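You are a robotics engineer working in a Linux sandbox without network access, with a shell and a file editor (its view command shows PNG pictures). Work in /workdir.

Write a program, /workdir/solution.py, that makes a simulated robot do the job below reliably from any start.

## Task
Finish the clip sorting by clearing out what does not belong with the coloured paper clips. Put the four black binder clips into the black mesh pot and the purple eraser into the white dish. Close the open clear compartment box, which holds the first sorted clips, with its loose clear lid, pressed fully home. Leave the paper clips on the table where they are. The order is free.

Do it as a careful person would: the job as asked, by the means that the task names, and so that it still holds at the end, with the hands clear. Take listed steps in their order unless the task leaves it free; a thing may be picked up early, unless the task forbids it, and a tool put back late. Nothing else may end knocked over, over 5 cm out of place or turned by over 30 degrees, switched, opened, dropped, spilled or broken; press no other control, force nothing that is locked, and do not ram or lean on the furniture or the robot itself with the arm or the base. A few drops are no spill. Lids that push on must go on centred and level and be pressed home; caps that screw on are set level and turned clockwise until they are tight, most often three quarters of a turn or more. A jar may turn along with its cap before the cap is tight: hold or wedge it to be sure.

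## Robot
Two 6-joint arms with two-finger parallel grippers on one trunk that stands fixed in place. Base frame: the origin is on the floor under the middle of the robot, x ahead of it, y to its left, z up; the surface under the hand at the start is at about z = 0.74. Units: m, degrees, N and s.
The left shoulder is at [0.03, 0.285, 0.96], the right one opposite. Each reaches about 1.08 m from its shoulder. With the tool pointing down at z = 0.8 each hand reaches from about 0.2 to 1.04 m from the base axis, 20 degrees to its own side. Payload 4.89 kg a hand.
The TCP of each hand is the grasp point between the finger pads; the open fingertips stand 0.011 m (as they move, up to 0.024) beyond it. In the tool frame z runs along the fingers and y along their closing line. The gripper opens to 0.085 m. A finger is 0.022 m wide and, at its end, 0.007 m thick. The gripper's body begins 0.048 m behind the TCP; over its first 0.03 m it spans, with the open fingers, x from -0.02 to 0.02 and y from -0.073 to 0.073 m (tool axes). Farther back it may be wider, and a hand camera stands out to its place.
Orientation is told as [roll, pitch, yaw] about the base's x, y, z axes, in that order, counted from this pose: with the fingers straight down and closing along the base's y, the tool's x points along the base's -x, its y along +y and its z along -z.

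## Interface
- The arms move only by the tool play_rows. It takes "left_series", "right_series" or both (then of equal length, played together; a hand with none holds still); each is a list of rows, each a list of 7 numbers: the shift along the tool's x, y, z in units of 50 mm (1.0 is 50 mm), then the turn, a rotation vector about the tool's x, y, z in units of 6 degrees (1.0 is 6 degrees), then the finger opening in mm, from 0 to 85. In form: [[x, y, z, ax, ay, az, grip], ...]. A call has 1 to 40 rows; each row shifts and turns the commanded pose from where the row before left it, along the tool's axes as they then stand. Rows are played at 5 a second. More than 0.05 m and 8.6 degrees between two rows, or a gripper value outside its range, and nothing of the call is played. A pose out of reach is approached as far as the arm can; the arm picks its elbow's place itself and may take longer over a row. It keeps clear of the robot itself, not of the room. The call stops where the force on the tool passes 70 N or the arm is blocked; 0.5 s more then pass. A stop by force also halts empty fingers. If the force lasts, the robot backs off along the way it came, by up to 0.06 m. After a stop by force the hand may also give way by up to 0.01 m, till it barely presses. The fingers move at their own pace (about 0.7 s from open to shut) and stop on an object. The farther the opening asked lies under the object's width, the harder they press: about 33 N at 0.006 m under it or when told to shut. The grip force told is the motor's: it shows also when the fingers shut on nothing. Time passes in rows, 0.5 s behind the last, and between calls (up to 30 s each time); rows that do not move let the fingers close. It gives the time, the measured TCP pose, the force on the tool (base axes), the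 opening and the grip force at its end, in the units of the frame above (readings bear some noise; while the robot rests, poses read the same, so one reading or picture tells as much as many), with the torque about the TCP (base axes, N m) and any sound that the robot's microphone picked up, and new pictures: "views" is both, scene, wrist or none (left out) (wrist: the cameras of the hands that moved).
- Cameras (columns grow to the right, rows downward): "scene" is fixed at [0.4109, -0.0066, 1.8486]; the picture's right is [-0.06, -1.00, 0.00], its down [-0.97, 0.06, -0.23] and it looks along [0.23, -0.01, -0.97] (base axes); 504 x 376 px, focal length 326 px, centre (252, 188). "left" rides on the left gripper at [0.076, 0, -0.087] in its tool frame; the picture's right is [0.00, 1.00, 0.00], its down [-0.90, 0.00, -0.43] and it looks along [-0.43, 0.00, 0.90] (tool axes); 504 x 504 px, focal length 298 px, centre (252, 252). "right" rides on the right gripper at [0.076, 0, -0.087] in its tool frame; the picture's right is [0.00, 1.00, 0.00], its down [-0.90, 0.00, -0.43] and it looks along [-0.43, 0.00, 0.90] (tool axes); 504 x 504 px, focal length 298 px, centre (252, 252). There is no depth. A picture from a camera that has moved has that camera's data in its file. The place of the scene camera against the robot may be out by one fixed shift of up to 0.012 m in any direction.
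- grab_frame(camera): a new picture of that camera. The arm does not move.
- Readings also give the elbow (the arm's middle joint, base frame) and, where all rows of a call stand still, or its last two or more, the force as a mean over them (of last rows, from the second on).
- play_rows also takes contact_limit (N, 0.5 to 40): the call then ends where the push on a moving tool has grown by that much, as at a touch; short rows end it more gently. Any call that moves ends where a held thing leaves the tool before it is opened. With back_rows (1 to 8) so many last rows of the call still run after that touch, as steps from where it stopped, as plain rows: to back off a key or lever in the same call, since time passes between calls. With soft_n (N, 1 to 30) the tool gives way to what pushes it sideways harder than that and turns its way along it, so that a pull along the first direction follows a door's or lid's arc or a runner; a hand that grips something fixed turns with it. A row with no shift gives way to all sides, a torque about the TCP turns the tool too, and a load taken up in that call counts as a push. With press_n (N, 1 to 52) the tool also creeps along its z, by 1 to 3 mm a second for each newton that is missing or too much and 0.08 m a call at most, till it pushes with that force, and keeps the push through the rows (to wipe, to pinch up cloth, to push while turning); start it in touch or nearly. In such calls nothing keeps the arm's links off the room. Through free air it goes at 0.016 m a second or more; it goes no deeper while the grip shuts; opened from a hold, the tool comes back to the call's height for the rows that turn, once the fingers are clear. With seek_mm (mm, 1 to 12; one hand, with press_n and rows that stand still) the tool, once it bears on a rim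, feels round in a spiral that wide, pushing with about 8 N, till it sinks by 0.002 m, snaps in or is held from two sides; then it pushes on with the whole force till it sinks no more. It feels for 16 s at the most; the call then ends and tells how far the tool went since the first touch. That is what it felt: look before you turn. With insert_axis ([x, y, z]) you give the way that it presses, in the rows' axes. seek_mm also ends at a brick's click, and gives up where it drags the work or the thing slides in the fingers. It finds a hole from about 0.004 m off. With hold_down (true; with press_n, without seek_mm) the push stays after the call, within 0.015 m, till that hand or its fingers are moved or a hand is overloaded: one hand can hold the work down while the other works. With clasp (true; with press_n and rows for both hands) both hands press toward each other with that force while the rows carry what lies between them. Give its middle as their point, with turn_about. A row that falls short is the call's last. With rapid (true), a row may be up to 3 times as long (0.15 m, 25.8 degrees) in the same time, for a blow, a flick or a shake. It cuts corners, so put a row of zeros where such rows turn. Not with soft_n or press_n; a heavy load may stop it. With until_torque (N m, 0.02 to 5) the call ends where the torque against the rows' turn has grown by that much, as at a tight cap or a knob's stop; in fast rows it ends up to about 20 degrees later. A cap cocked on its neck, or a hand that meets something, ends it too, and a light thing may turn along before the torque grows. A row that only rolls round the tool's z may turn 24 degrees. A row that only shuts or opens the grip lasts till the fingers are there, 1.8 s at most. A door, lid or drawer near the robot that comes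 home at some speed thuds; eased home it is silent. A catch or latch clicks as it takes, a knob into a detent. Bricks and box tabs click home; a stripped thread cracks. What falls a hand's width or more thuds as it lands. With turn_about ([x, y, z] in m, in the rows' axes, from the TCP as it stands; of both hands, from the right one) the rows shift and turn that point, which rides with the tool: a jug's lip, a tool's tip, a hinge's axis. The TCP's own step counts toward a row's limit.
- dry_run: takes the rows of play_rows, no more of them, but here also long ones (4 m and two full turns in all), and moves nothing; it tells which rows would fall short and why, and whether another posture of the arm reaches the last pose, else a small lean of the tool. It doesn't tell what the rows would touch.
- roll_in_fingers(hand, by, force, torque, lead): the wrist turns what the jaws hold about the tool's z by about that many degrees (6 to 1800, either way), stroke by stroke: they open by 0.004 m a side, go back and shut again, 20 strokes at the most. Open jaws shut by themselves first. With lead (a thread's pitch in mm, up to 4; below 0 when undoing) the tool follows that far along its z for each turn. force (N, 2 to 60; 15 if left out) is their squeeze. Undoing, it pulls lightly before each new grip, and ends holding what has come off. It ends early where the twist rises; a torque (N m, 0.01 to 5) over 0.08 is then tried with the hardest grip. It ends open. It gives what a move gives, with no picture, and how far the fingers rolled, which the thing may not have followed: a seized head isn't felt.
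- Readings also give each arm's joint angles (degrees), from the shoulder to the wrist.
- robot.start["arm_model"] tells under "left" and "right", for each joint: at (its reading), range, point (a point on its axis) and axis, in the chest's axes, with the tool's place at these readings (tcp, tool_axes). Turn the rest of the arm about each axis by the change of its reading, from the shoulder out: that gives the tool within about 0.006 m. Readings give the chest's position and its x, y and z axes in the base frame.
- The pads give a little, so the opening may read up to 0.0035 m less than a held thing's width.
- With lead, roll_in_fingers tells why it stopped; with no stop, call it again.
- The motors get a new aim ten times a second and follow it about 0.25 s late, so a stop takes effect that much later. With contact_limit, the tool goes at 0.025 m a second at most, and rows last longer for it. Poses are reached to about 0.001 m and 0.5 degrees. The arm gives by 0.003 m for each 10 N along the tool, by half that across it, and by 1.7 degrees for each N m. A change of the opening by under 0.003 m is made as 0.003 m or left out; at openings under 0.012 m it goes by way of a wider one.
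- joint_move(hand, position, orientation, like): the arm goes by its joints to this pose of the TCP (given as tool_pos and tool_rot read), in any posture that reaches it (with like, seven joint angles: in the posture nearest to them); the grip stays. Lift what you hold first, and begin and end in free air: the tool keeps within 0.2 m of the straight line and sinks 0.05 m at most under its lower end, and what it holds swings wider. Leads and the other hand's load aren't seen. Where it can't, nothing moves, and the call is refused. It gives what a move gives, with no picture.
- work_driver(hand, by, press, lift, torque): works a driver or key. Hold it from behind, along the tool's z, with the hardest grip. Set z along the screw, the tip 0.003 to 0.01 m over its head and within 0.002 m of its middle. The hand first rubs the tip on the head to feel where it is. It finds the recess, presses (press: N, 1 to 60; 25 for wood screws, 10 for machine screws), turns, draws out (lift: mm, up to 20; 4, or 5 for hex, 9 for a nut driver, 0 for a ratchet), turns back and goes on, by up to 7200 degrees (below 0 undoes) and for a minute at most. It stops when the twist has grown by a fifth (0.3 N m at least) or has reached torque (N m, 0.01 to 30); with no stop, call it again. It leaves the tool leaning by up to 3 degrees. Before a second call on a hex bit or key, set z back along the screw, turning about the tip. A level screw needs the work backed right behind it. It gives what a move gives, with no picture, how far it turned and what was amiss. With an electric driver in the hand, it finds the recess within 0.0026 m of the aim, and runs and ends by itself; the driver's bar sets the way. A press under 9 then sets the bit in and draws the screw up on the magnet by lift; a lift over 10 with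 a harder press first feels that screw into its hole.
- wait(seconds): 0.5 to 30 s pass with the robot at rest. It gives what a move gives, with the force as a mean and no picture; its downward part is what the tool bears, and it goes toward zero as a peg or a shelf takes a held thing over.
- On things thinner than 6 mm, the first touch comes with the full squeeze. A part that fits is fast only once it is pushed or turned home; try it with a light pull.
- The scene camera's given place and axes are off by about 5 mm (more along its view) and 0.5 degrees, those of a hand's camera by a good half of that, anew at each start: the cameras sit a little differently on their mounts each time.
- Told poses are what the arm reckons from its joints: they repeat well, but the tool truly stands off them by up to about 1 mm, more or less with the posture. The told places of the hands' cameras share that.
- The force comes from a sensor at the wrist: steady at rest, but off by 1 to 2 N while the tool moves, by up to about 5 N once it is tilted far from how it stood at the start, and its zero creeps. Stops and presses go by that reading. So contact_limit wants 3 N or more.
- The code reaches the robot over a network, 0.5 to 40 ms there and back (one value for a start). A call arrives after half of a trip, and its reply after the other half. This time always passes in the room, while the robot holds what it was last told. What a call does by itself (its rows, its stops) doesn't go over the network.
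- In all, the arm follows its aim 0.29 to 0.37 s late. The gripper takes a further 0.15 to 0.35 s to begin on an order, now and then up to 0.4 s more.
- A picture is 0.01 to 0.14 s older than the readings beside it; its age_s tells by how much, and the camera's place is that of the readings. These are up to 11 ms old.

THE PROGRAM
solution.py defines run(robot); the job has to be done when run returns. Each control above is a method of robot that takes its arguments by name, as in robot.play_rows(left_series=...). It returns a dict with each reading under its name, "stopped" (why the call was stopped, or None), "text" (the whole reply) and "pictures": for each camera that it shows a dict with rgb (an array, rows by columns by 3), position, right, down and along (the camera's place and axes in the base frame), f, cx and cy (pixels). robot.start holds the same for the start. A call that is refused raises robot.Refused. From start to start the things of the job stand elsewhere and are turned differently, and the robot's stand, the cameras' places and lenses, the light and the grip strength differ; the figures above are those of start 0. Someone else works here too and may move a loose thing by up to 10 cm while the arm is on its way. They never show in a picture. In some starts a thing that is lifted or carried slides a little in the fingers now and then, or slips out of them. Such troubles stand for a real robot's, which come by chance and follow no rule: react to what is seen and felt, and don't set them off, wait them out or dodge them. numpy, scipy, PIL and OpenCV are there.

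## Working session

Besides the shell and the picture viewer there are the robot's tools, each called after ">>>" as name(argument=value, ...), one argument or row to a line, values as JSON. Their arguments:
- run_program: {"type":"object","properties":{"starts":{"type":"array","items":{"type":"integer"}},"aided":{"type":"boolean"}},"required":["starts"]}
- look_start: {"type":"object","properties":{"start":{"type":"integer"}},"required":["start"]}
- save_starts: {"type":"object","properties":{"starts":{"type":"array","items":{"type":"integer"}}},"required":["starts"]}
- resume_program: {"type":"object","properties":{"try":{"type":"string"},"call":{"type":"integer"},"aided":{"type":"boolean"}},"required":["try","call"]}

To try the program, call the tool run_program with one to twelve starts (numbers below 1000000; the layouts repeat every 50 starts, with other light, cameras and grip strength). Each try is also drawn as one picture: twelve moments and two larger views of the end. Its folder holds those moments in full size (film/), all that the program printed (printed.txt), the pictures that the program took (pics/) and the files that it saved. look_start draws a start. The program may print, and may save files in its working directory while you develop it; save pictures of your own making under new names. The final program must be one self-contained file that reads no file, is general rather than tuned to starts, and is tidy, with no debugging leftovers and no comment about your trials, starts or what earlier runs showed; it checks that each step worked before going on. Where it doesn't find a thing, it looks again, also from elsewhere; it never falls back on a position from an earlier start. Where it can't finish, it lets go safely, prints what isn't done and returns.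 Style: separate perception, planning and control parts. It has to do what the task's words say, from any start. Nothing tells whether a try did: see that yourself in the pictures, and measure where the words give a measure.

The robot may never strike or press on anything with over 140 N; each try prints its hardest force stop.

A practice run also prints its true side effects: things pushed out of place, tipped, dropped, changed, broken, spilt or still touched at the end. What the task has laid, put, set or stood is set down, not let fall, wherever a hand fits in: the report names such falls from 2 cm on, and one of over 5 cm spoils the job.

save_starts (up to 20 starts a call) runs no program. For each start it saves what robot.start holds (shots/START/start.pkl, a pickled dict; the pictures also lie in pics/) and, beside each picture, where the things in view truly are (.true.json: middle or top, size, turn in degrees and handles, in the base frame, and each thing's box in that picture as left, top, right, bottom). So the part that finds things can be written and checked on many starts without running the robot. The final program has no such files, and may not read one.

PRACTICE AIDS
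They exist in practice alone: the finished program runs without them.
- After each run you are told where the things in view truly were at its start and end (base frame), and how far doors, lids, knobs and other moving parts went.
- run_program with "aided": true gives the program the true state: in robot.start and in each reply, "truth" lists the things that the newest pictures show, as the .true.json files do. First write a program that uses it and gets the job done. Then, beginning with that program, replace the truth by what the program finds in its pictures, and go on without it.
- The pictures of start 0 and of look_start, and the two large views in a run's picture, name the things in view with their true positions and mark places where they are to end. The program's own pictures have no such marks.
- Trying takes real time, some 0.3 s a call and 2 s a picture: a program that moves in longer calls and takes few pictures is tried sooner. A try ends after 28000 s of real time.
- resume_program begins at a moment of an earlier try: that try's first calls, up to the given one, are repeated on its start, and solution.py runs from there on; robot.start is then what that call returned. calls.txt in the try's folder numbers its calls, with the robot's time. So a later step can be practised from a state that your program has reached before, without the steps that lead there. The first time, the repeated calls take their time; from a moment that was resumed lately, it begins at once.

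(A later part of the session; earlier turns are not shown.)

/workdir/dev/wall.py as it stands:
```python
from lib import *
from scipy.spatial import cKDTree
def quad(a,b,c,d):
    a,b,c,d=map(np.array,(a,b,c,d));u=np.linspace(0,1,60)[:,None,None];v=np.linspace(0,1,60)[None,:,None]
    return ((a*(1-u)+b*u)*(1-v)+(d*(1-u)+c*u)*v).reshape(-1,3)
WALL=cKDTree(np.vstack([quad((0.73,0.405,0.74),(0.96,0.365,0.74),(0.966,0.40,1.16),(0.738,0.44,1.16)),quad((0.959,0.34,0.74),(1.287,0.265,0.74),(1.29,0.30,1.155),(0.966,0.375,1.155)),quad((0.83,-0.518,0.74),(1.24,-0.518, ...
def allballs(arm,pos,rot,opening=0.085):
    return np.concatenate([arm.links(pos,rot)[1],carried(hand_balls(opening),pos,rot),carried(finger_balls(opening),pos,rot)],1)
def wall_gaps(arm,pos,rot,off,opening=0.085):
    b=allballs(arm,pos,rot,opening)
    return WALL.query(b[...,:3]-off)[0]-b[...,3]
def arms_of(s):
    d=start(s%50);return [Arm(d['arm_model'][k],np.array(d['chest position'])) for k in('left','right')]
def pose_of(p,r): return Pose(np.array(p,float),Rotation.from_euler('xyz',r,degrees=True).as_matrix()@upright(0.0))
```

```bash
cd /workdir && grep -h "heard" runs/028*/log.txt | sed -E 's/.*(\[.heard.*)/\1/' | sort | uniq -c; grep -n "find_again pot" -B6 -A4 runs/028_start124/log.txt | grep -v truth | cut -c1-170 | sed -n 1,40p; ls runs/028_start124/pics | head -50 | tr '\n' ' '; cat dev/looks.py
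```

```text
     10 ['heard: snap']
      1 ['heard: thud']
111-plan_path [[0.69, -0.09, 0.89], [0.63, -0.2, 0.89], [0.59, -0.28, 0.88]] 0.3s
112-  #66 t154.5 l rows19  [0.5848, -0.2796, 0.8818] [0.1, 0.2, -7.7] w0.0321 F[-0.4, -0.5, -0.8] M[0.06, -0.06, 0.01]  
113-  #67 pic left
116-find_in_hand binder clip 0.68 [0.5824, -0.2794, 0.8635] [-8.4, 7.7, 0.1] slid [ 0.3  0.6 -0.6] [-0.   0.2  0.4] 0.2s
117:find_again pot 0.84 [0.5916, -0.2804, 0.74] [0.0, 0.0, 0.0] moved [-1.2 -0.4  0. ] 0.1s
118-  #68 t155.5 l rows1  [0.5835, -0.2798, 0.8813] [0.2, 0.2, -7.7] w0.0321 F[-0.5, -0.2, -0.1] M[0.02, -0.08, -0.01]  
119-  #69 t156.3 l rows1  [0.5851, -0.2799, 0.8836] [-0.1, -0.2, -7.7] w0.0321 F[0.4, -0.3, -0.3] M[0.03, 0.04, -0.01]  
120-  #70 t159.7 l rows14 {'contact_limit': 3} [0.5852, -0.2798, 0.8378] [-0.1, -0.2, -7.7] w0.0321 F[-0.5, -0.6, 0.0] M[0.09, -0.07, 0.02]  
121-  #71 pic left
124-find_in_hand binder clip 0.59 [0.5827, -0.2796, 0.8194] [-8.3, 5.6, -0.1] slid [0.3 0.  0.1] [-0.  -1.7 -0.1] 0.1s
125-search pot [([0.59, -0.28], 0.75)] 0.0s
126:find_again pot 0.75 [0.5916, -0.2797, 0.74] [0.0, 0.0, 0.0] moved [0.1 0.8 0. ] 0.1s
127-  #72 t161.4 l rows2  [0.5851, -0.2798, 0.8378] [-0.1, -0.2, -7.2] w0.0369 F[-0.2, -0.2, 0.4] M[0.01, -0.03, 0.01]  
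128-  #73 t163.2 l rows6  [0.585, -0.2796, 0.8839] [-0.1, -0.2, -7.2] w0.0369 F[0.4, -1.0, -1.3] M[0.12, 0.04, -0.01]  
129-plan_pick binder clip 0.97 [0.8825, -0.1543, 0.7469] [-40.7, 8.0, 0.0] -> side -1.0 w0.032 c0.0/0.0 axis[ 0.  0. -1.] relay None slide None 0.0s
130-plan_path [[0.34, 0.42, 1.2]] 0.2s
--
148-  #83 t190.5 r rows22  [0.5862, -0.273, 0.884] [-0.1, -0.1, -52.8] w0.0321 F[0.3, 0.7, 0.4] M[-0.1, 0.04, 0.0]  
149-  #84 pic right
153-find_in_hand binder clip 0.85 [0.5859, -0.2719, 0.8649] [-52.6, 6.6, -0.0] slid [ 0.1 -0.6 -0.2] [-0.  -0.3 -0.4] 0.1s
154:find_again pot 0.84 [0.5934, -0.2805, 0.74] [0.0, 0.0, 0.0] moved [ 1.8 -0.1  0. ] 0.1s
155-  #85 t191.5 r rows1  [0.5873, -0.273, 0.884] [-0.1, -0.1, -52.7] w0.0321 F[-0.4, 0.3, -0.1] M[-0.04, -0.06, 0.0]  
156-  #86 t194.9 r rows14 {'contact_limit': 3} [0.588, -0.2731, 0.8375] [-0.1, -0.1, -52.7] w0.0321 F[0.4, 0.6, -0.1] M[-0.1, 0.05, 0.02]  
157-  #87 pic right
161-find_in_hand binder clip 0.59 [0.5884, -0.2722, 0.8184] [-52.5, 7.1, 0.0] slid [-0.5  0.4 -0. ] [-0.   0.5  0. ] 0.1s
162-search pot [([0.59, -0.28], 0.74)] 0.0s
163:find_again pot 0.74 [0.5925, -0.2791, 0.74] [0.0, 0.0, 0.0] moved [-0.9  1.4  0. ] 0.1s
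164-  #88 t196.4 r rows2  [0.588, -0.2731, 0.8376] [-0.1, -0.1, -52.7] w0.0369 F[0.2, 0.7, 0.0] M[-0.1, 0.03, 0.02]  
165-  #89 t198.2 r rows6  [0.5877, -0.2729, 0.8839] [-0.1, -0.1, -52.7] w0.0369 F[0.3, 0.3, -0.7] M[-0.04, 0.02, 0.02]  
166-plan_pick binder clip 0.96 [0.6669, 0.048, 0.7469] [-174.3, 8.0, 0.0] -> side -1.0 w0.032 c0.0/0.0 axis[ 0.  0. -1.] relay None slide None 0.0s
167-plan_path [[0.61, -0.18, 0.89], [0.64, -0.05, 0.89], [0.66, 0.05, 0.81]] 0.2s
--
186-  #98 pic right
191-find_in_hand binder clip 0.82 [0.6012, -0.2823, 0.8643] [157.0, 7.0, 0.3] slid [ 0.6 -0.5 -0.1] [0.  0.6 0.1] 0.1s
192:find_again pot 0.85 [0.5933, -0.2786, 0.74] [0.0, 0.0, 0.0] moved [-0.   1.9  0. ] 0.1s
193-  #99 t218.3 r rows1  [0.6, -0.2809, 0.8825] [-0.1, 0.2, -22.7] w0.0321 F[0.1, -0.1, -0.1] M[0.02, 0.01, 0.02]  
194-  #100 t221.8 r rows14 {'contact_limit': 3} [0.6001, -0.2806, 0.8381] [-0.1, 0.2, -22.7] w0.0321 F[-0.2, 0.0, 0.0] M[-0.01, -0.03, 0.01]  
195-  #101 pic right
200-find_in_hand binder clip 0.74 [0.6017, -0.2802, 0.8201] [156.8, 6.2, 0.3] slid [-0.6  0.3 -0. ] [-0.   0.7  0.3] 0.1s
201:find_again pot 0.86 [0.5933, -0.2781, 0.74] [0.0, 0.0, 0.0] moved [-0.1  0.5  0. ] 0.1s
000_left.json 000_left.png 000_right.json 000_right.png 000_scene.json 000_scene.png 006_left.json 006_left.png 008_left.json 008_left.png 011_left.json 011_left.png 013_left.json 013_left.png 015_left.json 015_left.png 018_left.json 018_left.png 021_left.json 021_left.png 023_left.json 023_left.png 029_right.json 029_right.png 032_right.json 032_right.png 034_right.json 034_right.png 036_right.json 036_right.png 039_right.json 039_right.png 041_right.json 041_right.png 044_right.json 044_right.png 046_right.json 046_right.png 051_left.json 051_left.png 058_left.json 058_left.png 061_left.json 061_left.png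 075_left.json 075_left.png 081_left.json 081_left.png 083_left.json 083_left.png from wall import *
import re,ast
SH={s.name:s for s in (CLIP,ERASER,POT,DISH,BOX,LID)}
def parse_thing(txt):
    m=re.match(r"(\D+?) (-?\d\.\d+) (\[.*?\]) (\[.*?\])",txt)
    return m and Thing(SH[m[1]],Pose(np.array(ast.literal_eval(m[3])),Rotation.from_euler('ZYX',ast.literal_eval(m[4]),degrees=True).as_matrix()),float(m[2]))
def looks(run):
    """list of dicts: call, view, fits [(kind,thing)], truth lines"""
    err=dict(zip(('left','right'),pickle.load(open(run+'/map.pkl','rb'))[2]))
    files={s:iter(sorted(glob.glob(f'{run}/pics/*_{s}.png'))[1:]) for s in err};w={'l':0.085,'r':0.085};out=[]
    for l in open(run+'/log.txt'):
        m=re.match(r"  #\d+ t\S+ (\w) rows.* w(\d\.\d+) ",l)
        if m: w[m[1]]=float(m[2])
        m=re.match(r"  #(\d+) pic (\w+)",l)
        if m:
            f=next(files[m[2]],None);o=w[m[2][0]];e=err[m[2]]
            out.append(dict(call=int(m[1]),side=m[2],get=(lambda f=f,o=o,e=e:view_of(f,o).corrected(e)),fits=[],truth=[]))
        m=re.match(r"(find_\w+) (.*)",l)
        if m: out[-1]['fits'].append((m[1],parse_thing(m[2])))
        if l.startswith('      truth'): out[-1]['truth'].append(l.strip()[6:])
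    return out
if __name__=='__main__':
    ims=[]
    for a in sys.argv[1:]:
        run,calls=a.split(':');L={l['call']:l for l in looks('runs/'+run)}
        for c in calls.split(','):
            l=L[int(c)];v=l['get']();T=[t for k,t in l['fits'] if t]
            im=zoom(v,T[0],0.06,340,T[1:]) if T else cv2.resize(v.rgb[...,::-1],(340,340))
            cv2.putText(im,f"{c} "+' '.join('%.2f'%t.score for t in T),(3,14),0,0.5,(0,255,255),1);ims.append(im)
    mont(ims,4,'view/g.png',1)
```

```bash
cd /workdir && ls -la && wc -l src/*.py && cat dev/build.sh && cat src/f_job.py
```

```text
total 120
drwxr-xr-x   9 agent agent  4096 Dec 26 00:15 .
drwxr-xr-x  22 root  root   4096 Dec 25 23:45 ..
drwxr-xr-x   3 agent agent  4096 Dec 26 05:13 dev
drwxr-xr-x   2 agent agent  4096 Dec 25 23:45 pics
drwxr-xr-x 110 agent agent  4096 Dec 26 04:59 runs
drwxr-xr-x  32 agent agent  4096 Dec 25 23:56 shots
-rw-r--r--   1 agent agent 83791 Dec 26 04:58 solution.py
drwxr-xr-x   2 agent agent  4096 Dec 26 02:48 src
drwxr-xr-x   3 agent agent  4096 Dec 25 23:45 start0
drwxr-xr-x   2 agent agent  4096 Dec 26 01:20 view
   19 src/a_head.py
  244 src/b_models.py
  190 src/c1_view.py
  247 src/c2_fit.py
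   66 src/c3_table.py
  444 src/d_plan.py
  121 src/e_control.py
  372 src/f_job.py
 1703 total
#!/bin/bash
cd /workdir; cat src/[a-f]*.py $1 > solution.py; python3 -c "import solution" && wc -l solution.py
# =========================================================================== job

MOST_STEPS, MOST_SETBACKS, MOST_SEARCHES = 36, 6, 3
SURE_CLIP, SURE_LID = 0.76, 0.85        # scores from which a fit is believed without more ado
ABOVE_ALL = TABLE + POT_HEIGHT + 0.06   # from here the hand can go sideways whatever has happened


class Job:
    """Looks, takes the next step that is open, and looks again after every setback."""

    def __init__(self, robot):
        self.hands = [Hand(robot, "left"), Hand(robot, "right")]
        self.space = None
        self.surveys = 0
        self.lookalikes = None          # what resembles a clip but is none
        self.eraser_in_dish = False
        self.clips_out = CLIP_COUNT     # how many are not yet in the pot
        self.setbacks = {LID: 0, CLIP: 0, ERASER: 0}

    @property
    def lid_home(self):
        return any(hand.snapped for hand in self.hands)

    # ------------------------------------------------------------------ looking

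    def survey(self):
        """Both hands look the table over, and all that is known of it is worked out anew."""
        self.surveys += 1
        surveys = []
        for hand in self.hands:
            self.use(hand)
            first, *others = survey_poses(hand.arm.side, self.surveys - 1)
            self.withdraw(hand, first)
            views = [hand.look()]
            for pose in others:
                hand.move(pose, speed=FREE_SPEED, tolerance=0.01)
                views.append(hand.look())
            if not hand.mount_error.any():
                hand.mount_error = mount_error(views[2:])
            surveys.append([view.corrected(hand.mount_error) for view in views])
        self.space = Space(map_table(surveys), [])
        self.take_stock([view for views in surveys for view in views])
        self.space.table.unmark(self.space.things)

    def take_stock(self, views):
        things = self.space.things
        for shape, count in ((POT, 4), (DISH, 4), (BOX, 8)):
            things += self.candidates(shape, views, count)[:1]
        self.eraser_in_dish = any(eraser_lies_in(dish, views) for dish in self.space.all(DISH))
        if not self.eraser_in_dish:
            things += self.candidates(ERASER, views, 4)[:1]
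        if not self.lid_home:
            things += self.lids(views)[:1]
        opaque = [thing for thing in things if thing.shape in (POT, DISH, ERASER)]
        clips = self.candidates(CLIP, [view.without(*opaque) for view in views], 14)
        if self.lookalikes is None:
            self.lookalikes = clips[CLIP_COUNT:]
        clips = [clip for clip in clips if not self.is_lookalike(clip)]
        self.clips_out = min(max(self.clips_out, sum(clip.score > SURE_CLIP for clip in clips)), CLIP_COUNT)
        things += clips[:self.clips_out]

    def is_lookalike(self, clip):
        return any(clip.distance(other) < 0.02 and clip.score < other.score + 0.15 for other in self.lookalikes)

    def candidates(self, shape, views, count):
        """Things of a shape, best first. A fit counts for less far from the other things or in unseen corners."""
        found = search(shape, views, count)
        middle = np.mean([thing.xy for thing in self.space.things] or [(0.7, 0.0)], axis=0)
        for thing in found:
            thing.score -= max(np.linalg.norm(thing.xy - middle) - 0.55, 0)
            if self.space.table.room_around(thing.pose.pos[None]) < 0:
                thing.score -= 0.3
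        return sorted((thing for thing in found if thing.score > shape.least_score), key=lambda thing: -thing.score)

    def lids(self, views):
        """Fits of the lid, best first. If it does not clearly lie on the table, it may have fallen onto the box."""
        boxes = self.space.all(BOX)
        found = [lid for lid in self.candidates(LID, views, 12) if all(lid.distance(box) > 0.05 for box in boxes)]
        if not any(lid.score > SURE_LID for lid in found):
            found += [lid_on_box(box, views) for box in boxes]
        return sorted((lid for lid in found if lid.score > LID.least_score), key=lambda lid: -lid.score)

    def look(self, hand):
        """Takes a picture, and from it how the load sits in the fingers."""
        view = hand.look()
        if hand.grasp:
            behind = self.space.all(BOX) if hand.grasp.load.shape is LID else []
            load = find_in_hand(hand.grasp.load, view.without(*behind))
            if load.score > (0.45 if load.shape is LID else 0.35):
                hand.grasp.load = load
        return view

    def sighting(self, hand, thing):
        """The thing as a new picture shows it, or None."""
        view = self.look(hand)
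        others = [other for other in self.space.without(thing).things if other.shape in (CLIP, ERASER, POT)]
        return find_again(thing, [view], others + ([hand.load] if hand.grasp else []))

    def confirm(self, hand, thing):
        """Looks at a thing from close by, and from higher up if need be. Tells whether it is where it was."""
        seen = self.sighting(hand, thing)
        if seen is None:
            self.travel(hand, hand.pose.raised(0.15), tolerance=0.05)
            seen = self.sighting(hand, thing)
        if seen is None:
            raise Setback(f"the {thing.shape.name} is not where it was")
        stayed = seen.offset(thing) < 0.008
        thing.pose = seen.pose
        return stayed

    # ------------------------------------------------------------------- moving

    def use(self, hand):
        """Gets the other arm out of the way."""
        for other in self.hands:
            if other is not hand:
                self.withdraw(other, parked(other.arm.side))

    def withdraw(self, hand, goal):
        """Takes an empty hand to a pose high over the table."""
        if np.linalg.norm(hand.pose.pos - goal.pos) < 0.02:
            return
        hand.opening = FULL_OPENING
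        if self.space:
            self.travel(hand, goal, tolerance=0.01)
        else:
            hand.move(hand.pose.raised(goal.pos[2] - hand.pose.pos[2]), speed=FREE_SPEED, tolerance=np.inf)
            hand.move(goal, speed=FREE_SPEED, tolerance=0.01)

    def travel(self, hand, goal, tolerance=0.003):
        path = plan_path(hand.arm, self.space, hand.pose, goal, max(hand.opening, hand.width), hand.grasp)
        hand.move(*path, speed=CARRY_SPEED if hand.grasp else FREE_SPEED, tolerance=tolerance)

    def pick(self, thing, deliver):
        """Takes a thing up the way its goal needs, after moving it to a better place if need be. Returns the hand."""
        for _ in range(7):
            plan = plan_pick([hand.arm for hand in self.hands], self.space, thing, deliver)
            if plan.grasp is None:
                raise Setback(f"the {thing.shape.name} cannot be reached")
            grasp = plan.grasp
            hand = next(hand for hand in self.hands if hand.arm is grasp.arm)
            self.use(hand)
            hand.opening = FULL_OPENING
            self.travel(hand, grasp.pose.raised(HOVER))
            if not self.confirm(hand, thing):
                continue
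            grasp.pose = thing.pose @ grasp.load.pose.inverse()
            if plan.slide is not None:
                self.draw_clear(hand, thing, plan)
                continue
            self.take(hand, thing, grasp)
            if plan.relay_spot is None:
                return hand
            thing = self.lay_down(hand, plan.relay_spot)
        raise Setback(f"the {thing.shape.name} does not stay where it can be taken")

    def draw_clear(self, hand, thing, plan):
        hand.set_opening(0.0)
        hand.move(plan.grasp.pose.raised(0.015))
        if not hand.feel(plan.grasp.pose.raised(-0.008), force=3, speed=0.01):
            raise Setback(f"the fingertips did not come down on the {thing.shape.name}")
        hand.move(hand.pose.raised(-0.0015), tolerance=0.004)
        start = hand.pose
        hand.feel(hand.aim.shifted(plan.slide), force=15)
        thing.pose = thing.pose.shifted((hand.pose.pos - start.pos) * [1, 1, 0])
        hand.rise(HOVER)

    def take(self, hand, thing, grasp):
        hand.opening = grasp.opening
        hand.move(grasp.pose.raised(0.026))
        self.descend(hand, grasp)
        grasp.pose = hand.pose
        grasp.load.pose = grasp.pose.inverse() @ thing.pose
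        if not hand.close_on(grasp):
            raise Setback(f"the fingers missed the {thing.shape.name}")
        self.space.things.remove(thing)
        hand.rise(HOVER)
        if thing.shape is LID:
            self.check_lid_in_hand(hand)
        else:
            self.look(hand)

    def check_lid_in_hand(self, hand):
        """Makes sure that the fingers hold the lid as planned, and not the box that it may have lain on."""
        box, view = self.space.one(BOX), self.look(hand)
        if box.distance(hand.load) < 0.05:
            seen = find_again(box, [view], [hand.load])
            if seen is None or seen.distance(box) > 0.015:
                hand.feel(hand.grasp.pose.raised(-0.003))
                hand.let_go(GRASP_SLACK)
                raise Setback("the box may have come up with the lid")
        if not hand.grasp.load.score:
            raise Setback("the lid is not seen in the fingers")

    def descend(self, hand, grasp):
        """Brings the open fingers down beside a thing.

        The lid is so flat that the table under it is felt for. After a touch the hand backs off by as much as the
        fingers will grow longer in closing.
        """
        depth = tips_depth(grasp.pose.rot, grasp.width)
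        growth = depth - tips_depth(grasp.pose.rot, grasp.opening)
        near_table = grasp.pose.pos[2] - depth < TABLE + 0.004
        if grasp.load.shape is LID:
            deeper = growth + 0.004 if near_table else 0.002
        else:
            deeper = 0.0
        touched = hand.feel(grasp.pose.raised(-deeper), speed=0.015)
        if touched and hand.pose.pos[2] > grasp.pose.pos[2] + 0.003:
            raise Setback(f"a finger met something beside the {grasp.load.shape.name}")
        if touched:
            hand.move(hand.pose.raised(growth + 0.0012))

    def bring(self, hand, target, deliver, hover):
        """Carries the load over its target until a look shows both as planned. Returns the pose to go down to."""
        for _ in range(5):
            goal, cost = deliver(self.space, hand.grasp)
            if not np.isfinite(cost):
                raise Setback(f"the {target.shape.name} cannot be reached")
            self.travel(hand, goal.raised(hover))
            if self.confirm(hand, target):
                return deliver(self.space, hand.grasp, goal.rot[None])[0]
        raise Setback(f"the {target.shape.name} does not stay in one place")

    def lay_down(self, hand, spot=None):
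        """Sets the load down on the table: at a spot, or else right under the hand. Returns it as it lies."""
        if spot is not None:
            goal, cost = onto_table(self.space, hand.grasp, spot)
            if np.isfinite(cost):
                self.travel(hand, goal.raised(HOVER))
        hand.feel(hand.pose.raised(TABLE - 0.004 - hand.load.points[:, 2].min()))
        laid = Thing(hand.load.shape, hand.load.shape.settled(hand.load.pose))
        self.space.things.append(laid)
        hand.let_go(GRASP_SLACK - 0.004)
        hand.rise(HOVER)
        return laid

    # -------------------------------------------------------------------- steps

    def seat_lid(self, hand, home, corner):
        """Hooks the lid over a corner of the box, which lines the two up, and levels it. Tells whether it sits."""
        def tool(dip, outward, height):
            return at_corner(home, corner, dip, outward, height) @ hand.grasp.load.pose.inverse()

        hand.move(tool(1, 0.0025, 0.008))
        if not hand.feel(tool(1, 0.0025, -0.006), force=3, speed=0.005):
            return False
        height = hand.pose.pos[2] - tool(1, 0.0025, 0).pos[2] + 0.0014
        hand.move(tool(1, 0.0025, height), tool(1, -0.0015, height), speed=0.006)
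        if hand.feel(tool(0, -0.0045, height), speed=0.003):
            return False
        touched = hand.feel(hand.pose.raised(-0.005), force=3, speed=0.005)
        return touched and hand.pose.pos[2] < tool(0, 0, height).pos[2] + 0.0017

    def close_box(self, lid):
        box = self.space.one(BOX)
        hand = self.pick(lid, onto_box)
        force = 23
        for corner in np.array([(1, 1), (-1, -1), (1, -1), (-1, 1), (1, 1)]):
            goal = self.bring(hand, box, onto_box, 0.028)
            if self.seat_lid(hand, goal @ hand.grasp.load.pose, corner):
                hand.press(force)
                force += 4
            if self.lid_home:
                break
            hand.rise(0.028)
        else:
            raise Setback("the lid does not snap on")
        box.pose = BOX.settled(hand.load.pose)
        hand.let_go(GRASP_SLACK)
        hand.rise(HOVER)

    def clip_into_pot(self, clip):
        pot = self.space.one(POT)
        hand = self.pick(clip, into_pot)
        for _ in range(3):
            hover = POT_DIP + 0.02 + max(hand.grasp.load.points[:, 2].max() - tip_reach(hand.grasp.width), 0)
            goal = self.bring(hand, pot, into_pot, hover)
            hand.move(goal.raised(hover))
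            hand.feel(goal, force=3)
            seen = self.sighting(hand, pot)
            if hand.pose.pos[2] < goal.pos[2] + 0.008 and seen and seen.distance(pot) < 0.012:
                break
            hand.rise(hover)
        else:
            raise Setback("the binder clip does not go into the pot's mouth")
        hand.let_go(0.005)
        self.clips_out -= 1
        hand.move(goal.raised(hover), tolerance=0.004)

    def eraser_into_dish(self, eraser):
        dish = self.space.one(DISH)
        hand = self.pick(eraser, into_dish)
        goal = self.bring(hand, dish, into_dish, 0.035)
        hand.move(goal.raised(0.018))
        hand.feel(goal, force=3, speed=0.015)
        hand.let_go(0.006)
        hand.rise(0.035)
        hand.set_opening(FULL_OPENING)
        self.eraser_in_dish = eraser_lies_in(dish, [hand.look()])
        if not self.eraser_in_dish:
            raise Setback("the eraser is not seen in the dish")

    # ----------------------------------------------------------------- the whole

    def next_step(self):
        """The next thing to move and the step that does it. The lid goes first, so nothing can fall into the box."""
        for shape, target, step in ((LID, BOX, self.close_box), (CLIP, POT, self.clip_into_pot),
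                                    (ERASER, DISH, self.eraser_into_dish)):
            if self.space.all(shape) and self.space.all(target) and self.setbacks[shape] < MOST_SETBACKS:
                return min(self.space.all(shape), key=self.space.one(target).distance), step
        return None, None

    def work(self):
        """Takes steps for as long as the last survey shows any, and tells whether there was one."""
        for count in range(MOST_STEPS):
            thing, step = self.next_step()
            if step is None:
                return count > 0
            try:
                step(thing)
            except Setback:
                self.setbacks[thing.shape] += 1
                raise
        return True

    def recover(self, hand):
        """Frees a hand after a setback: what it still holds is set down, and it goes straight up."""
        if hand.lost_load:
            over_pot = any(hand.load.distance(pot) < POT_INNER_RADIUS for pot in self.space.all(POT))
            if over_pot and hand.load.shape is CLIP:
                self.clips_out -= 1
            hand.grasp = None
        if hand.grasp:
            with suppress(Setback):
                hand.rise(HOVER)
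                self.lay_down(hand, free_spot([hand.arm], self.space, hand.pose.pos[:2]))
        with suppress(Setback):
            if hand.grasp:
                self.lay_down(hand)
        hand.grasp = None
        with suppress(Setback):
            if hand.pose.pos[2] < ABOVE_ALL:
                hand.let_go(0.005)
                hand.rise(ABOVE_ALL - hand.pose.pos[2])

    def left_to_do(self):
        parts = [(self.lid_home, "the box is not closed"),
                 (self.clips_out == 0, f"binder clips not known to be in the pot: {self.clips_out}"),
                 (self.eraser_in_dish, "the eraser is not in the dish")]
        return [complaint for done, complaint in parts if not done]

    def run(self):
        """Surveys and works in turn, until a survey shows the job done or several show nothing more to try."""
        fruitless = 0
        while self.surveys < MOST_STEPS // 2 and fruitless < (MOST_SEARCHES if self.left_to_do() else 1):
            try:
                self.survey()
                fruitless = 0 if self.work() else fruitless + 1
            except Setback as setback:
                print(f"Looking again, since {setback}.")
                fruitless = 0
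                for hand in self.hands:
                    self.recover(hand)
        for hand in self.hands:
            with suppress(Setback):
                self.withdraw(hand, parked(hand.arm.side))
        print("Not done: " + "; ".join(self.left_to_do()) + "." if self.left_to_do() else "The job is done.")


def run(robot):
    Job(robot).run()
```

```bash
cd /workdir && cat src/a_head.py src/b_models.py src/c1_view.py
```

```text
"""Clip sorting: lid onto the box, binder clips into the pot, eraser into the dish.

The parts are: models (shapes of the things and of the hand), perception (pictures
to poses), planning (poses to grasps and paths), control (paths to robot calls) and
the job, which ties them together and checks every step.
Lengths are in metres and angles in radians, in the robot's base frame.
"""
import re
from contextlib import suppress
from copy import copy
from dataclasses import dataclass, field
from functools import cached_property, partial, reduce
from itertools import combinations, product

import cv2
import numpy as np
from scipy import ndimage, optimize
from scipy.spatial.transform import Rotation

# ======================================================================== models

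TABLE = 0.74
UP = np.array([0.0, 0.0, 1.0])
FULL_OPENING = 0.085


def unit(v):
    return v / np.linalg.norm(v, axis=-1, keepdims=True)


def turn(rotvec):
    return Rotation.from_rotvec(rotvec).as_matrix()


def yawed(angle):
    return turn(np.multiply.outer(angle, UP))


def angle_between(a, b):
    return Rotation.from_matrix(a.T @ b).magnitude()


def box_distance(aside, above):
    """Signed distance to an upright solid, from how far a point is beside it and above it."""
    return np.hypot(aside.clip(0), above.clip(0)) + np.maximum(aside, above).clip(None, 0)


@dataclass
class Pose:
    """A place and the axes there, as the columns of rot."""
    pos: np.ndarray
    rot: np.ndarray

    def apply(self, points):
        return np.asarray(points) @ self.rot.T + self.pos

    def __matmul__(self, other):
        return Pose(self.apply(other.pos), self.rot @ other.rot)

    def inverse(self):
        return Pose(-self.rot.T @ self.pos, self.rot.T)

    def shifted(self, shift):
        return Pose(self.pos + shift, self.rot)

    def raised(self, height):
        return self.shifted(height * UP)


STILL = Pose(np.zeros(3), np.eye(3))


def cuboid(xs, ys, zs):
    return np.array(list(product(xs, ys, zs)))


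def circle(radius, z, count=48, closed=False):
    a = np.arange(count + closed) * 2 * np.pi / count
    return np.column_stack([radius * np.cos(a), radius * np.sin(a), np.full(len(a), z)])


def rectangle(length, width, z):
    return cuboid([-length / 2, length / 2], [-width / 2, width / 2], [z])[[0, 1, 3, 2, 0]]


def strokes(*polylines):
    """Start and end points of all the straight pieces of some lines."""
    return np.vstack([np.repeat(np.array(line, float), 2, axis=0)[1:-1] for line in polylines])


@dataclass
class Cue:
    """A part of a thing that shows in pictures: a convex solid by its corners, or thin lines as strokes."""
    evidence: str               # the View's map in which it stands out
    points: np.ndarray
    solid: bool = True
    weight: float = 1.0
    coarseness: float = 1.0     # widens the strip that is compared across its edges
    sleeve: bool = False        # a solid of which only the faces around the x axis show

    def shown_to(self, eye):
        if not self.sleeve:
            return self.points
        facing = (np.sign(self.points) * (eye - self.points))[:, 1:].max(1)
        return self.points[facing >= min(0, np.median(facing))]


@dataclass
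class Grip:
    """Where a thing can be pinched, in its own frame."""
    point: tuple
    axis: tuple
    width: float
    cost: float = 0.0


@dataclass(eq=False)
class Shape:
    """A kind of thing, in its own frame."""
    name: str
    points: np.ndarray          # corners that span it
    cues: list
    posts: list                 # (point, radius) of upright cylinders that cover it
    yaws: np.ndarray            # the turns on the table that are worth telling apart
    least_score: float = 0.6    # how well the cues must fit for the thing to count as seen
    rests: list = field(default_factory=lambda: [np.eye(3)])   # the ways it can lie, likeliest first
    grips: list = field(default_factory=list)
    uniform: bool = False       # its first cue fills its outline evenly

    def lying(self, xy, yaw, rest=0):
        rot = yawed(yaw) @ self.rests[rest]
        return Pose(np.array([*xy, TABLE - (self.points @ rot[2]).min()]), rot)

    def settled(self, pose):
        """The way of lying on the table that is nearest to a pose."""
        rest = np.argmax([abs(pose.rot[2] @ rest[2]) for rest in self.rests])
        ahead = pose.rot @ self.rests[rest][0]
        return self.lying(pose.pos[:2], np.arctan2(ahead[1], ahead[0]), rest)


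POT_RADIUS, POT_INNER_RADIUS, POT_HEIGHT = 0.040, 0.037, 0.098
DISH_RADIUS, DISH_HEIGHT = 0.039, 0.025
DISH_PROFILE = ([0.021, DISH_RADIUS], [0.003, DISH_HEIGHT])     # radii and heights of its inner face
BOX_LENGTH, BOX_WIDTH, BOX_HEIGHT = 0.093, 0.055, 0.021
LID_LENGTH, LID_WIDTH, LID_HEIGHT = 0.097, 0.059, 0.006
LID_DEPTH = 0.0048              # of the hollow under its top
LID_HOME = 0.017                # height of the underside of a lid that is pressed home
CLIP_COUNT = 4

CLIP_BODY = np.vstack([cuboid([-0.009], [-0.016, 0.016], [-0.008, 0.008]),
                       cuboid([0.011], [-0.016, 0.016], [-0.003, 0.003])])
CLIP_HANDLES = strokes([(0.018, -0.0055, 0), (0.038, -0.006, 0), (0.041, -0.003, 0),
                        (0.041, 0.003, 0), (0.038, 0.006, 0), (0.018, 0.0055, 0)])
CLIP = Shape(
    "binder clip", np.vstack([CLIP_BODY, cuboid([0.042], [-0.006, 0.006], [-0.001, 0.001])]),
    cues=[Cue("colourless", CLIP_BODY), Cue("black", CLIP_BODY, weight=0.5),
          Cue("wiry", CLIP_HANDLES, solid=False, weight=0.7)],
    posts=[((0, -0.006, 0), 0.013), ((0, 0.006, 0), 0.013), ((0.033, 0, 0), 0.009)],
    yaws=np.radians(np.arange(0, 360, 15)),
    rests=[turn([0, 0.14, 0]), turn([0, -np.pi / 2, 0]), turn([np.pi / 2, 0, 0])],
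    grips=[Grip((0.002, 0, 0), (0, 1, 0), 0.032), Grip((-0.004, 0, 0), (0, 0, 1), 0.016)],
    uniform=True)
ERASER = Shape(
    "eraser", cuboid([-0.031, 0.031], [-0.011, 0.011], [-0.006, 0.006]),
    cues=[Cue("purple", cuboid([-0.029, 0.006], [-0.0105, 0.0105], [-0.006, 0.006]), sleeve=True),
          Cue("purple_or_white", cuboid([-0.029, 0.031], [-0.0105, 0.0105], [-0.006, 0.006]))],
    posts=[((x, 0, 0), 0.014) for x in (-0.02, 0, 0.02)],
    yaws=CLIP.yaws,
    rests=[np.eye(3), turn([np.pi / 2, 0, 0])],
    grips=[Grip((0, 0, 0), (0, 1, 0), 0.022), Grip((0, 0, 0), (0, 0, 1), 0.012),
           Grip((-0.01, 0, 0), (0, 1, 0), 0.022, cost=0.4), Grip((0.01, 0, 0), (0, 1, 0), 0.022, cost=0.4),
           Grip((0, 0, 0), (1, 0, 0), 0.062, cost=1.0)])
POT = Shape(
    "pot", np.vstack([circle(POT_RADIUS, 0, 12), circle(POT_RADIUS, POT_HEIGHT, 12)]),
    cues=[Cue("colourless", strokes(circle(0.039, POT_HEIGHT - 0.002, closed=True)), solid=False, coarseness=2.0),
          Cue("black", circle(0.041, 0.005), weight=0.5)],
    posts=[((0, 0, 0), POT_RADIUS)], yaws=np.zeros(1), least_score=0.5)
DISH = Shape(
    "dish", np.vstack([circle(0.022, 0, 12), circle(DISH_RADIUS, DISH_HEIGHT, 12)]),
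    cues=[Cue("white", np.vstack([circle(0.021, 0), circle(0.04, DISH_HEIGHT - 0.0015)]))],
    posts=[((0, 0, 0), DISH_RADIUS)], yaws=np.zeros(1))
BOX = Shape(
    "box", np.vstack([rectangle(BOX_LENGTH, BOX_WIDTH, z)[:4] for z in (0, BOX_HEIGHT)]),
    cues=[Cue("light_lines", strokes(rectangle(0.0915, 0.0538, 0.02)), solid=False),
          Cue("light_lines", np.vstack([cuboid([-0.044, 0.044], [0], [0.02]),
                                        cuboid([-0.0153, 0.0153], [-0.025, 0.025], [0.02])]), solid=False),
          Cue("light_lines", strokes(rectangle(0.09, 0.052, 0.001)), solid=False, weight=0.5)],
    posts=[(point, 0.018) for point in cuboid([-0.032, 0, 0.032], [-0.013, 0.013], [0])]
    + [(point, 0.008) for point in cuboid([-0.042, 0.042], [-0.023, 0.023], [0])],
    yaws=np.radians(np.arange(0, 180, 4)))
LID = Shape(
    "lid", np.vstack([rectangle(LID_LENGTH, LID_WIDTH, z)[:4] for z in (0, LID_HEIGHT)]),
    cues=[Cue("light_lines", strokes(rectangle(0.0948, 0.0572, z)), solid=False) for z in (0.005, 0.001)],
    posts=BOX.posts, yaws=BOX.yaws)


@dataclass(eq=False)
class Thing:
    shape: Shape
    pose: Pose
    score: float = 0.0

    @property
    def xy(self):
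        return self.pose.pos[:2]

    @property
    def points(self):
        return self.pose.apply(self.shape.points)

    def distance(self, other):
        return np.linalg.norm(self.xy - other.xy)

    def offset(self, other):
        """How far any of its points is from the same point of the thing in another pose."""
        return np.linalg.norm(self.points - other.points, axis=1).max()

    def posts(self):
        """Rows of x, y, radius and top."""
        top = self.points[:, 2].max()
        return [[*self.pose.apply(point)[:2], radius, top] for point, radius in self.shape.posts]


def tip_reach(opening):
    """How far the fingertips stand beyond the TCP: they swing on links as they close."""
    return np.sqrt(0.0575 ** 2 - (opening / 2 - 0.0056) ** 2) - 0.033


def hand_blocks(opening):
    """Corners of convex blocks that make up what the hand's camera sees of the hand."""
    half, tip = opening / 2, tip_reach(opening)
    pad = cuboid([-0.0115, 0.0115], [half, half + 0.0095], [tip - 0.04, tip + 0.0005])
    links = np.vstack([cuboid([-0.015, 0.015], [half + 0.005, half + 0.012], [tip - 0.036]),
                       cuboid([-0.015, 0.015], [half + 0.028], [tip - 0.045]),
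                       cuboid([-0.02, 0.02], [0.006, 0.064 + half / 4], [-0.066])])
    palm = cuboid([0, 0.025], [-0.045, 0.045], [-0.075, -0.054])
    return [pad, pad * [1, -1, 1], links, links * [1, -1, 1], palm]


def finger_balls(opening):
    """Rows of x, y, z and radius that cover the fingers' ends, in the tool frame."""
    half, tip = opening / 2, tip_reach(opening)
    pads = [(x, half + 0.004, tip - back, 0.004) for x in (-0.007, 0.007) for back in (0.004, 0.018, 0.032)]
    one = np.array(pads + [(0, half + 0.007, tip - back, 0.007) for back in (0.012, 0.026)])
    return np.vstack([one, one * [1, -1, 1, 1]])


def tips_depth(rot, opening):
    """How far the lowest point of the fingers lies under the TCP."""
    balls = finger_balls(opening)
    return (balls[:, 3] - balls[:, :3] @ rot[2]).max()


def hand_balls(opening):
    """Rows of x, y, z and radius that cover the rest of the hand and its camera."""
    half, tip = opening / 2, tip_reach(opening)
    knuckle, crank = np.array([half + 0.016, tip - 0.052]), np.array([0.05 + half / 5, -0.07])
    one = np.array([(0, *point, 0.015) for point in np.linspace(knuckle, crank, 3)])
    middle = [(0, 0, -0.07, 0.028), (0, 0, -0.1, 0.04), (0, 0, -0.14, 0.04), (0, 0, -0.19, 0.045),
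              (0.078, 0, -0.102, 0.03), (0.055, 0, -0.13, 0.03)]
    return np.vstack([one, one * [1, -1, 1, 1], middle])


# ==================================================================== perception

CELL = 0.002                                # size of a pixel in maps of the table
MAP_CORNER, MAP_SIZE = np.array([0.1, -0.8]), (600, 800)
MAP_POINTS = np.dstack([*(MAP_CORNER[:, None, None] + CELL * np.indices(MAP_SIZE)), np.full(MAP_SIZE, TABLE)])


def blur(image, sigma):
    return cv2.GaussianBlur(np.float32(image), (0, 0), sigma)


def sample(image, uv):
    """Values of an image between its pixels; zero outside it."""
    rows = np.float32(uv).reshape(-1, uv.shape[-2], 2)
    return cv2.remap(image, rows, None, cv2.INTER_LINEAR).reshape(uv.shape[:-1])


def ramp(values, start, end):
    return np.clip((values - start) / (end - start), 0, 1)


def disc(radius):
    return cv2.getStructuringElement(cv2.MORPH_ELLIPSE, (2 * round(radius) + 1,) * 2)


@dataclass
class Camera:
    """A pinhole camera; its axes are the picture's right, its down and the line of sight."""
    pose: Pose
    focal: float
    centre: np.ndarray

    def project(self, points):
        local = (points - self.pose.pos) @ self.pose.rot
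        return self.centre + self.focal * local[..., :2] / np.maximum(local[..., 2:], 1e-3)

    def on_plane(self, uv, height):
        ray = ((uv - self.centre) / self.focal) @ self.pose.rot[:, :2].T + self.pose.rot[:, 2]
        return self.pose.pos + ray * (height - self.pose.pos[2]) / np.minimum(ray[..., 2:], -0.05)

    def scale(self, point):
        """Pixels to the metre at a point."""
        return self.focal / max((point - self.pose.pos) @ self.pose.rot[:, 2], 0.03)

    def remounted(self, error):
        """The camera as it truly sits, given the shift and turn of its mount."""
        return Camera(self.pose @ Pose(error[:3], turn(error[3:])), self.focal, self.centre)


class View:
    """A picture from a hand's camera."""

    def __init__(self, picture, tool, opening):
        axes = np.column_stack([picture["right"], picture["down"], picture["along"]])
        self.told = Camera(Pose(np.array(picture["position"]), Rotation.from_matrix(axes).as_matrix()),
                           picture["f"], np.array([picture["cx"], picture["cy"]]) - 0.5)
        self.camera, self.tool, self.opening = self.told, tool, opening
        self.rgb = np.asarray(picture["rgb"], np.uint8)

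    def corrected(self, mount_error):
        self.camera = self.told.remounted(mount_error)
        self.__dict__.pop("clear", None)
        return self

    def silhouette(self, points):
        mask = np.zeros(self.rgb.shape[:2], np.uint8)
        return cv2.fillConvexPoly(mask, cv2.convexHull(np.int32(self.camera.project(points).round())), 1) > 0

    @cached_property
    def clear(self):
        """1 where the hand itself is not in the way."""
        hand = np.any([self.silhouette(self.tool.apply(block)) for block in hand_blocks(self.opening)], axis=0)
        return np.float32(~ndimage.binary_dilation(hand, iterations=2))

    def without(self, *things):
        """The same view, with what some things cover of it left out."""
        mask = np.zeros(self.rgb.shape[:2], np.uint8)
        for thing in things:
            for cue in thing.shape.cues:
                uv = np.int32(self.camera.project(thing.pose.apply(cue.points)).round())
                if cue.solid:
                    cv2.fillConvexPoly(mask, cv2.convexHull(uv), 1)
                else:
                    cv2.polylines(mask, list(uv.reshape(-1, 2, 2)), False, 1)
        view = copy(self)
        view.clear = self.clear * (1 - cv2.dilate(mask, disc(3)))
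        return view

    def from_above(self, image, points=MAP_POINTS):
        """An image laid out on a grid of points."""
        return sample(image, self.camera.project(points))

    @cached_property
    def pixels_per_mm(self):
        return self.camera.scale(self.camera.on_plane(self.camera.centre, TABLE)) / 1000

    @property
    def low(self):
        return blur(self.rgb, 0.6).min(2)

    @property
    def high(self):
        return blur(self.rgb, 0.6).max(2)

    def _relative(self, tone):
        """A tone over its usual level on the table nearby."""
        step = max(round(6 * self.pixels_per_mm), 3)
        coarse, clear = tone[step // 2::step, step // 2::step], self.clear[step // 2::step, step // 2::step] > 0
        coarse = np.where(clear, coarse, np.percentile(coarse[clear], 60))
        return tone / (5 + cv2.resize(np.float32(cv2.medianBlur(np.uint8(coarse), 31)), tone.shape[::-1]))

    def _ridges(self, image, operation):
        return cv2.morphologyEx(image, operation, disc(max(2.5 * self.pixels_per_mm, 2)))

    @property
    def brightness(self):
        high = self.high
        return high / np.median(high[self.clear > 0])

    @cached_property
    def colourless(self):
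        return ramp(self._relative(self.high - self.low), 0.75, 0.25)

    @cached_property
    def black(self):
        return self.colourless * ramp(self.brightness, 1.0, 0.6)

    @cached_property
    def white(self):
        return ramp(self.low / (self.high + 5), 0.58, 0.76) * ramp(self.brightness, 0.55, 0.9)

    @cached_property
    def purple(self):
        red, green, blue = np.moveaxis(blur(self.rgb, 0.8), 2, 0)
        return ramp((red - green) / (blue + 20), -0.04, 0.04) * ramp((blue - green) / (blue + 20), 0.05, 0.3)

    @cached_property
    def purple_or_white(self):
        return np.maximum(self.purple, self.white)

    @cached_property
    def light_lines(self):
        return np.tanh(self._ridges(self.low, cv2.MORPH_TOPHAT) / 35)

    @cached_property
    def wiry(self):
        return np.maximum(self.light_lines, np.tanh(5 * self._ridges(self.brightness, cv2.MORPH_BLACKHAT)))

    def grain(self, sigma):
        """The table's texture at one scale, seen from above, and where it is in sight."""
        seen = self.from_above(cv2.erode(self.clear, disc(6), borderValue=0))
        shade = seen * self.from_above(np.log(np.float32(self.rgb[..., :2]).mean(2) + 10))
        fine, coarse = (blur(shade, s) / (blur(seen, s) + 1e-4) for s in (sigma, 3 * sigma))
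        return np.tanh((fine - coarse) / 0.02) * seen, seen


def likeness(first, second, sigma):
    """Local correlation of two views' grain."""
    (a, a_seen), (b, b_seen) = first, second
    both = a_seen * b_seen
    power = np.sqrt(blur(a * a * both, sigma) * blur(b * b * both, sigma)) + 0.01
    return both * (blur(both, sigma) > 0.6) * blur(a * b * both, sigma) / power


def mount_error(views):
    """How a camera sits off its told place: the error that makes its views of the table agree."""
    spread = np.array([0.003] * 3 + [0.005] * 3)
    error = np.zeros(6)
    for sigma in (3.5, 2.0, 1.2, 0.9):
        grains = [view.corrected(error).grain(sigma) for view in views]
        pairs = []
        for (a, first), (b, second) in combinations(zip(views, grains), 2):
            weight = likeness(first, second, 4 + 3 * sigma)[::4, ::4] - 0.2
            if (weight > 0).any():
                pairs.append((a, b, first[0], second[0], MAP_POINTS[::4, ::4][weight > 0], weight[weight > 0]))

        def read(view, grain, points, trial):
            uv = view.told.remounted(trial).project(points)
            return sample(grain, ((view.camera.on_plane(uv, TABLE)[:, :2] - MAP_CORNER) / CELL)[:, ::-1])

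        def misfit(trial):
            return np.concatenate([weight * (read(a, first, points, trial) - read(b, second, points, trial))
                                   for a, b, first, second, points, weight in pairs] + [trial / spread])

        def slopes(trial):
            return np.column_stack([(misfit(trial + d) - misfit(trial - d)) / (2 * d.sum())
                                    for d in np.diag(spread / 5)])

        error = optimize.least_squares(misfit, error, slopes, x_scale=spread, max_nfev=6).x
    return error
```

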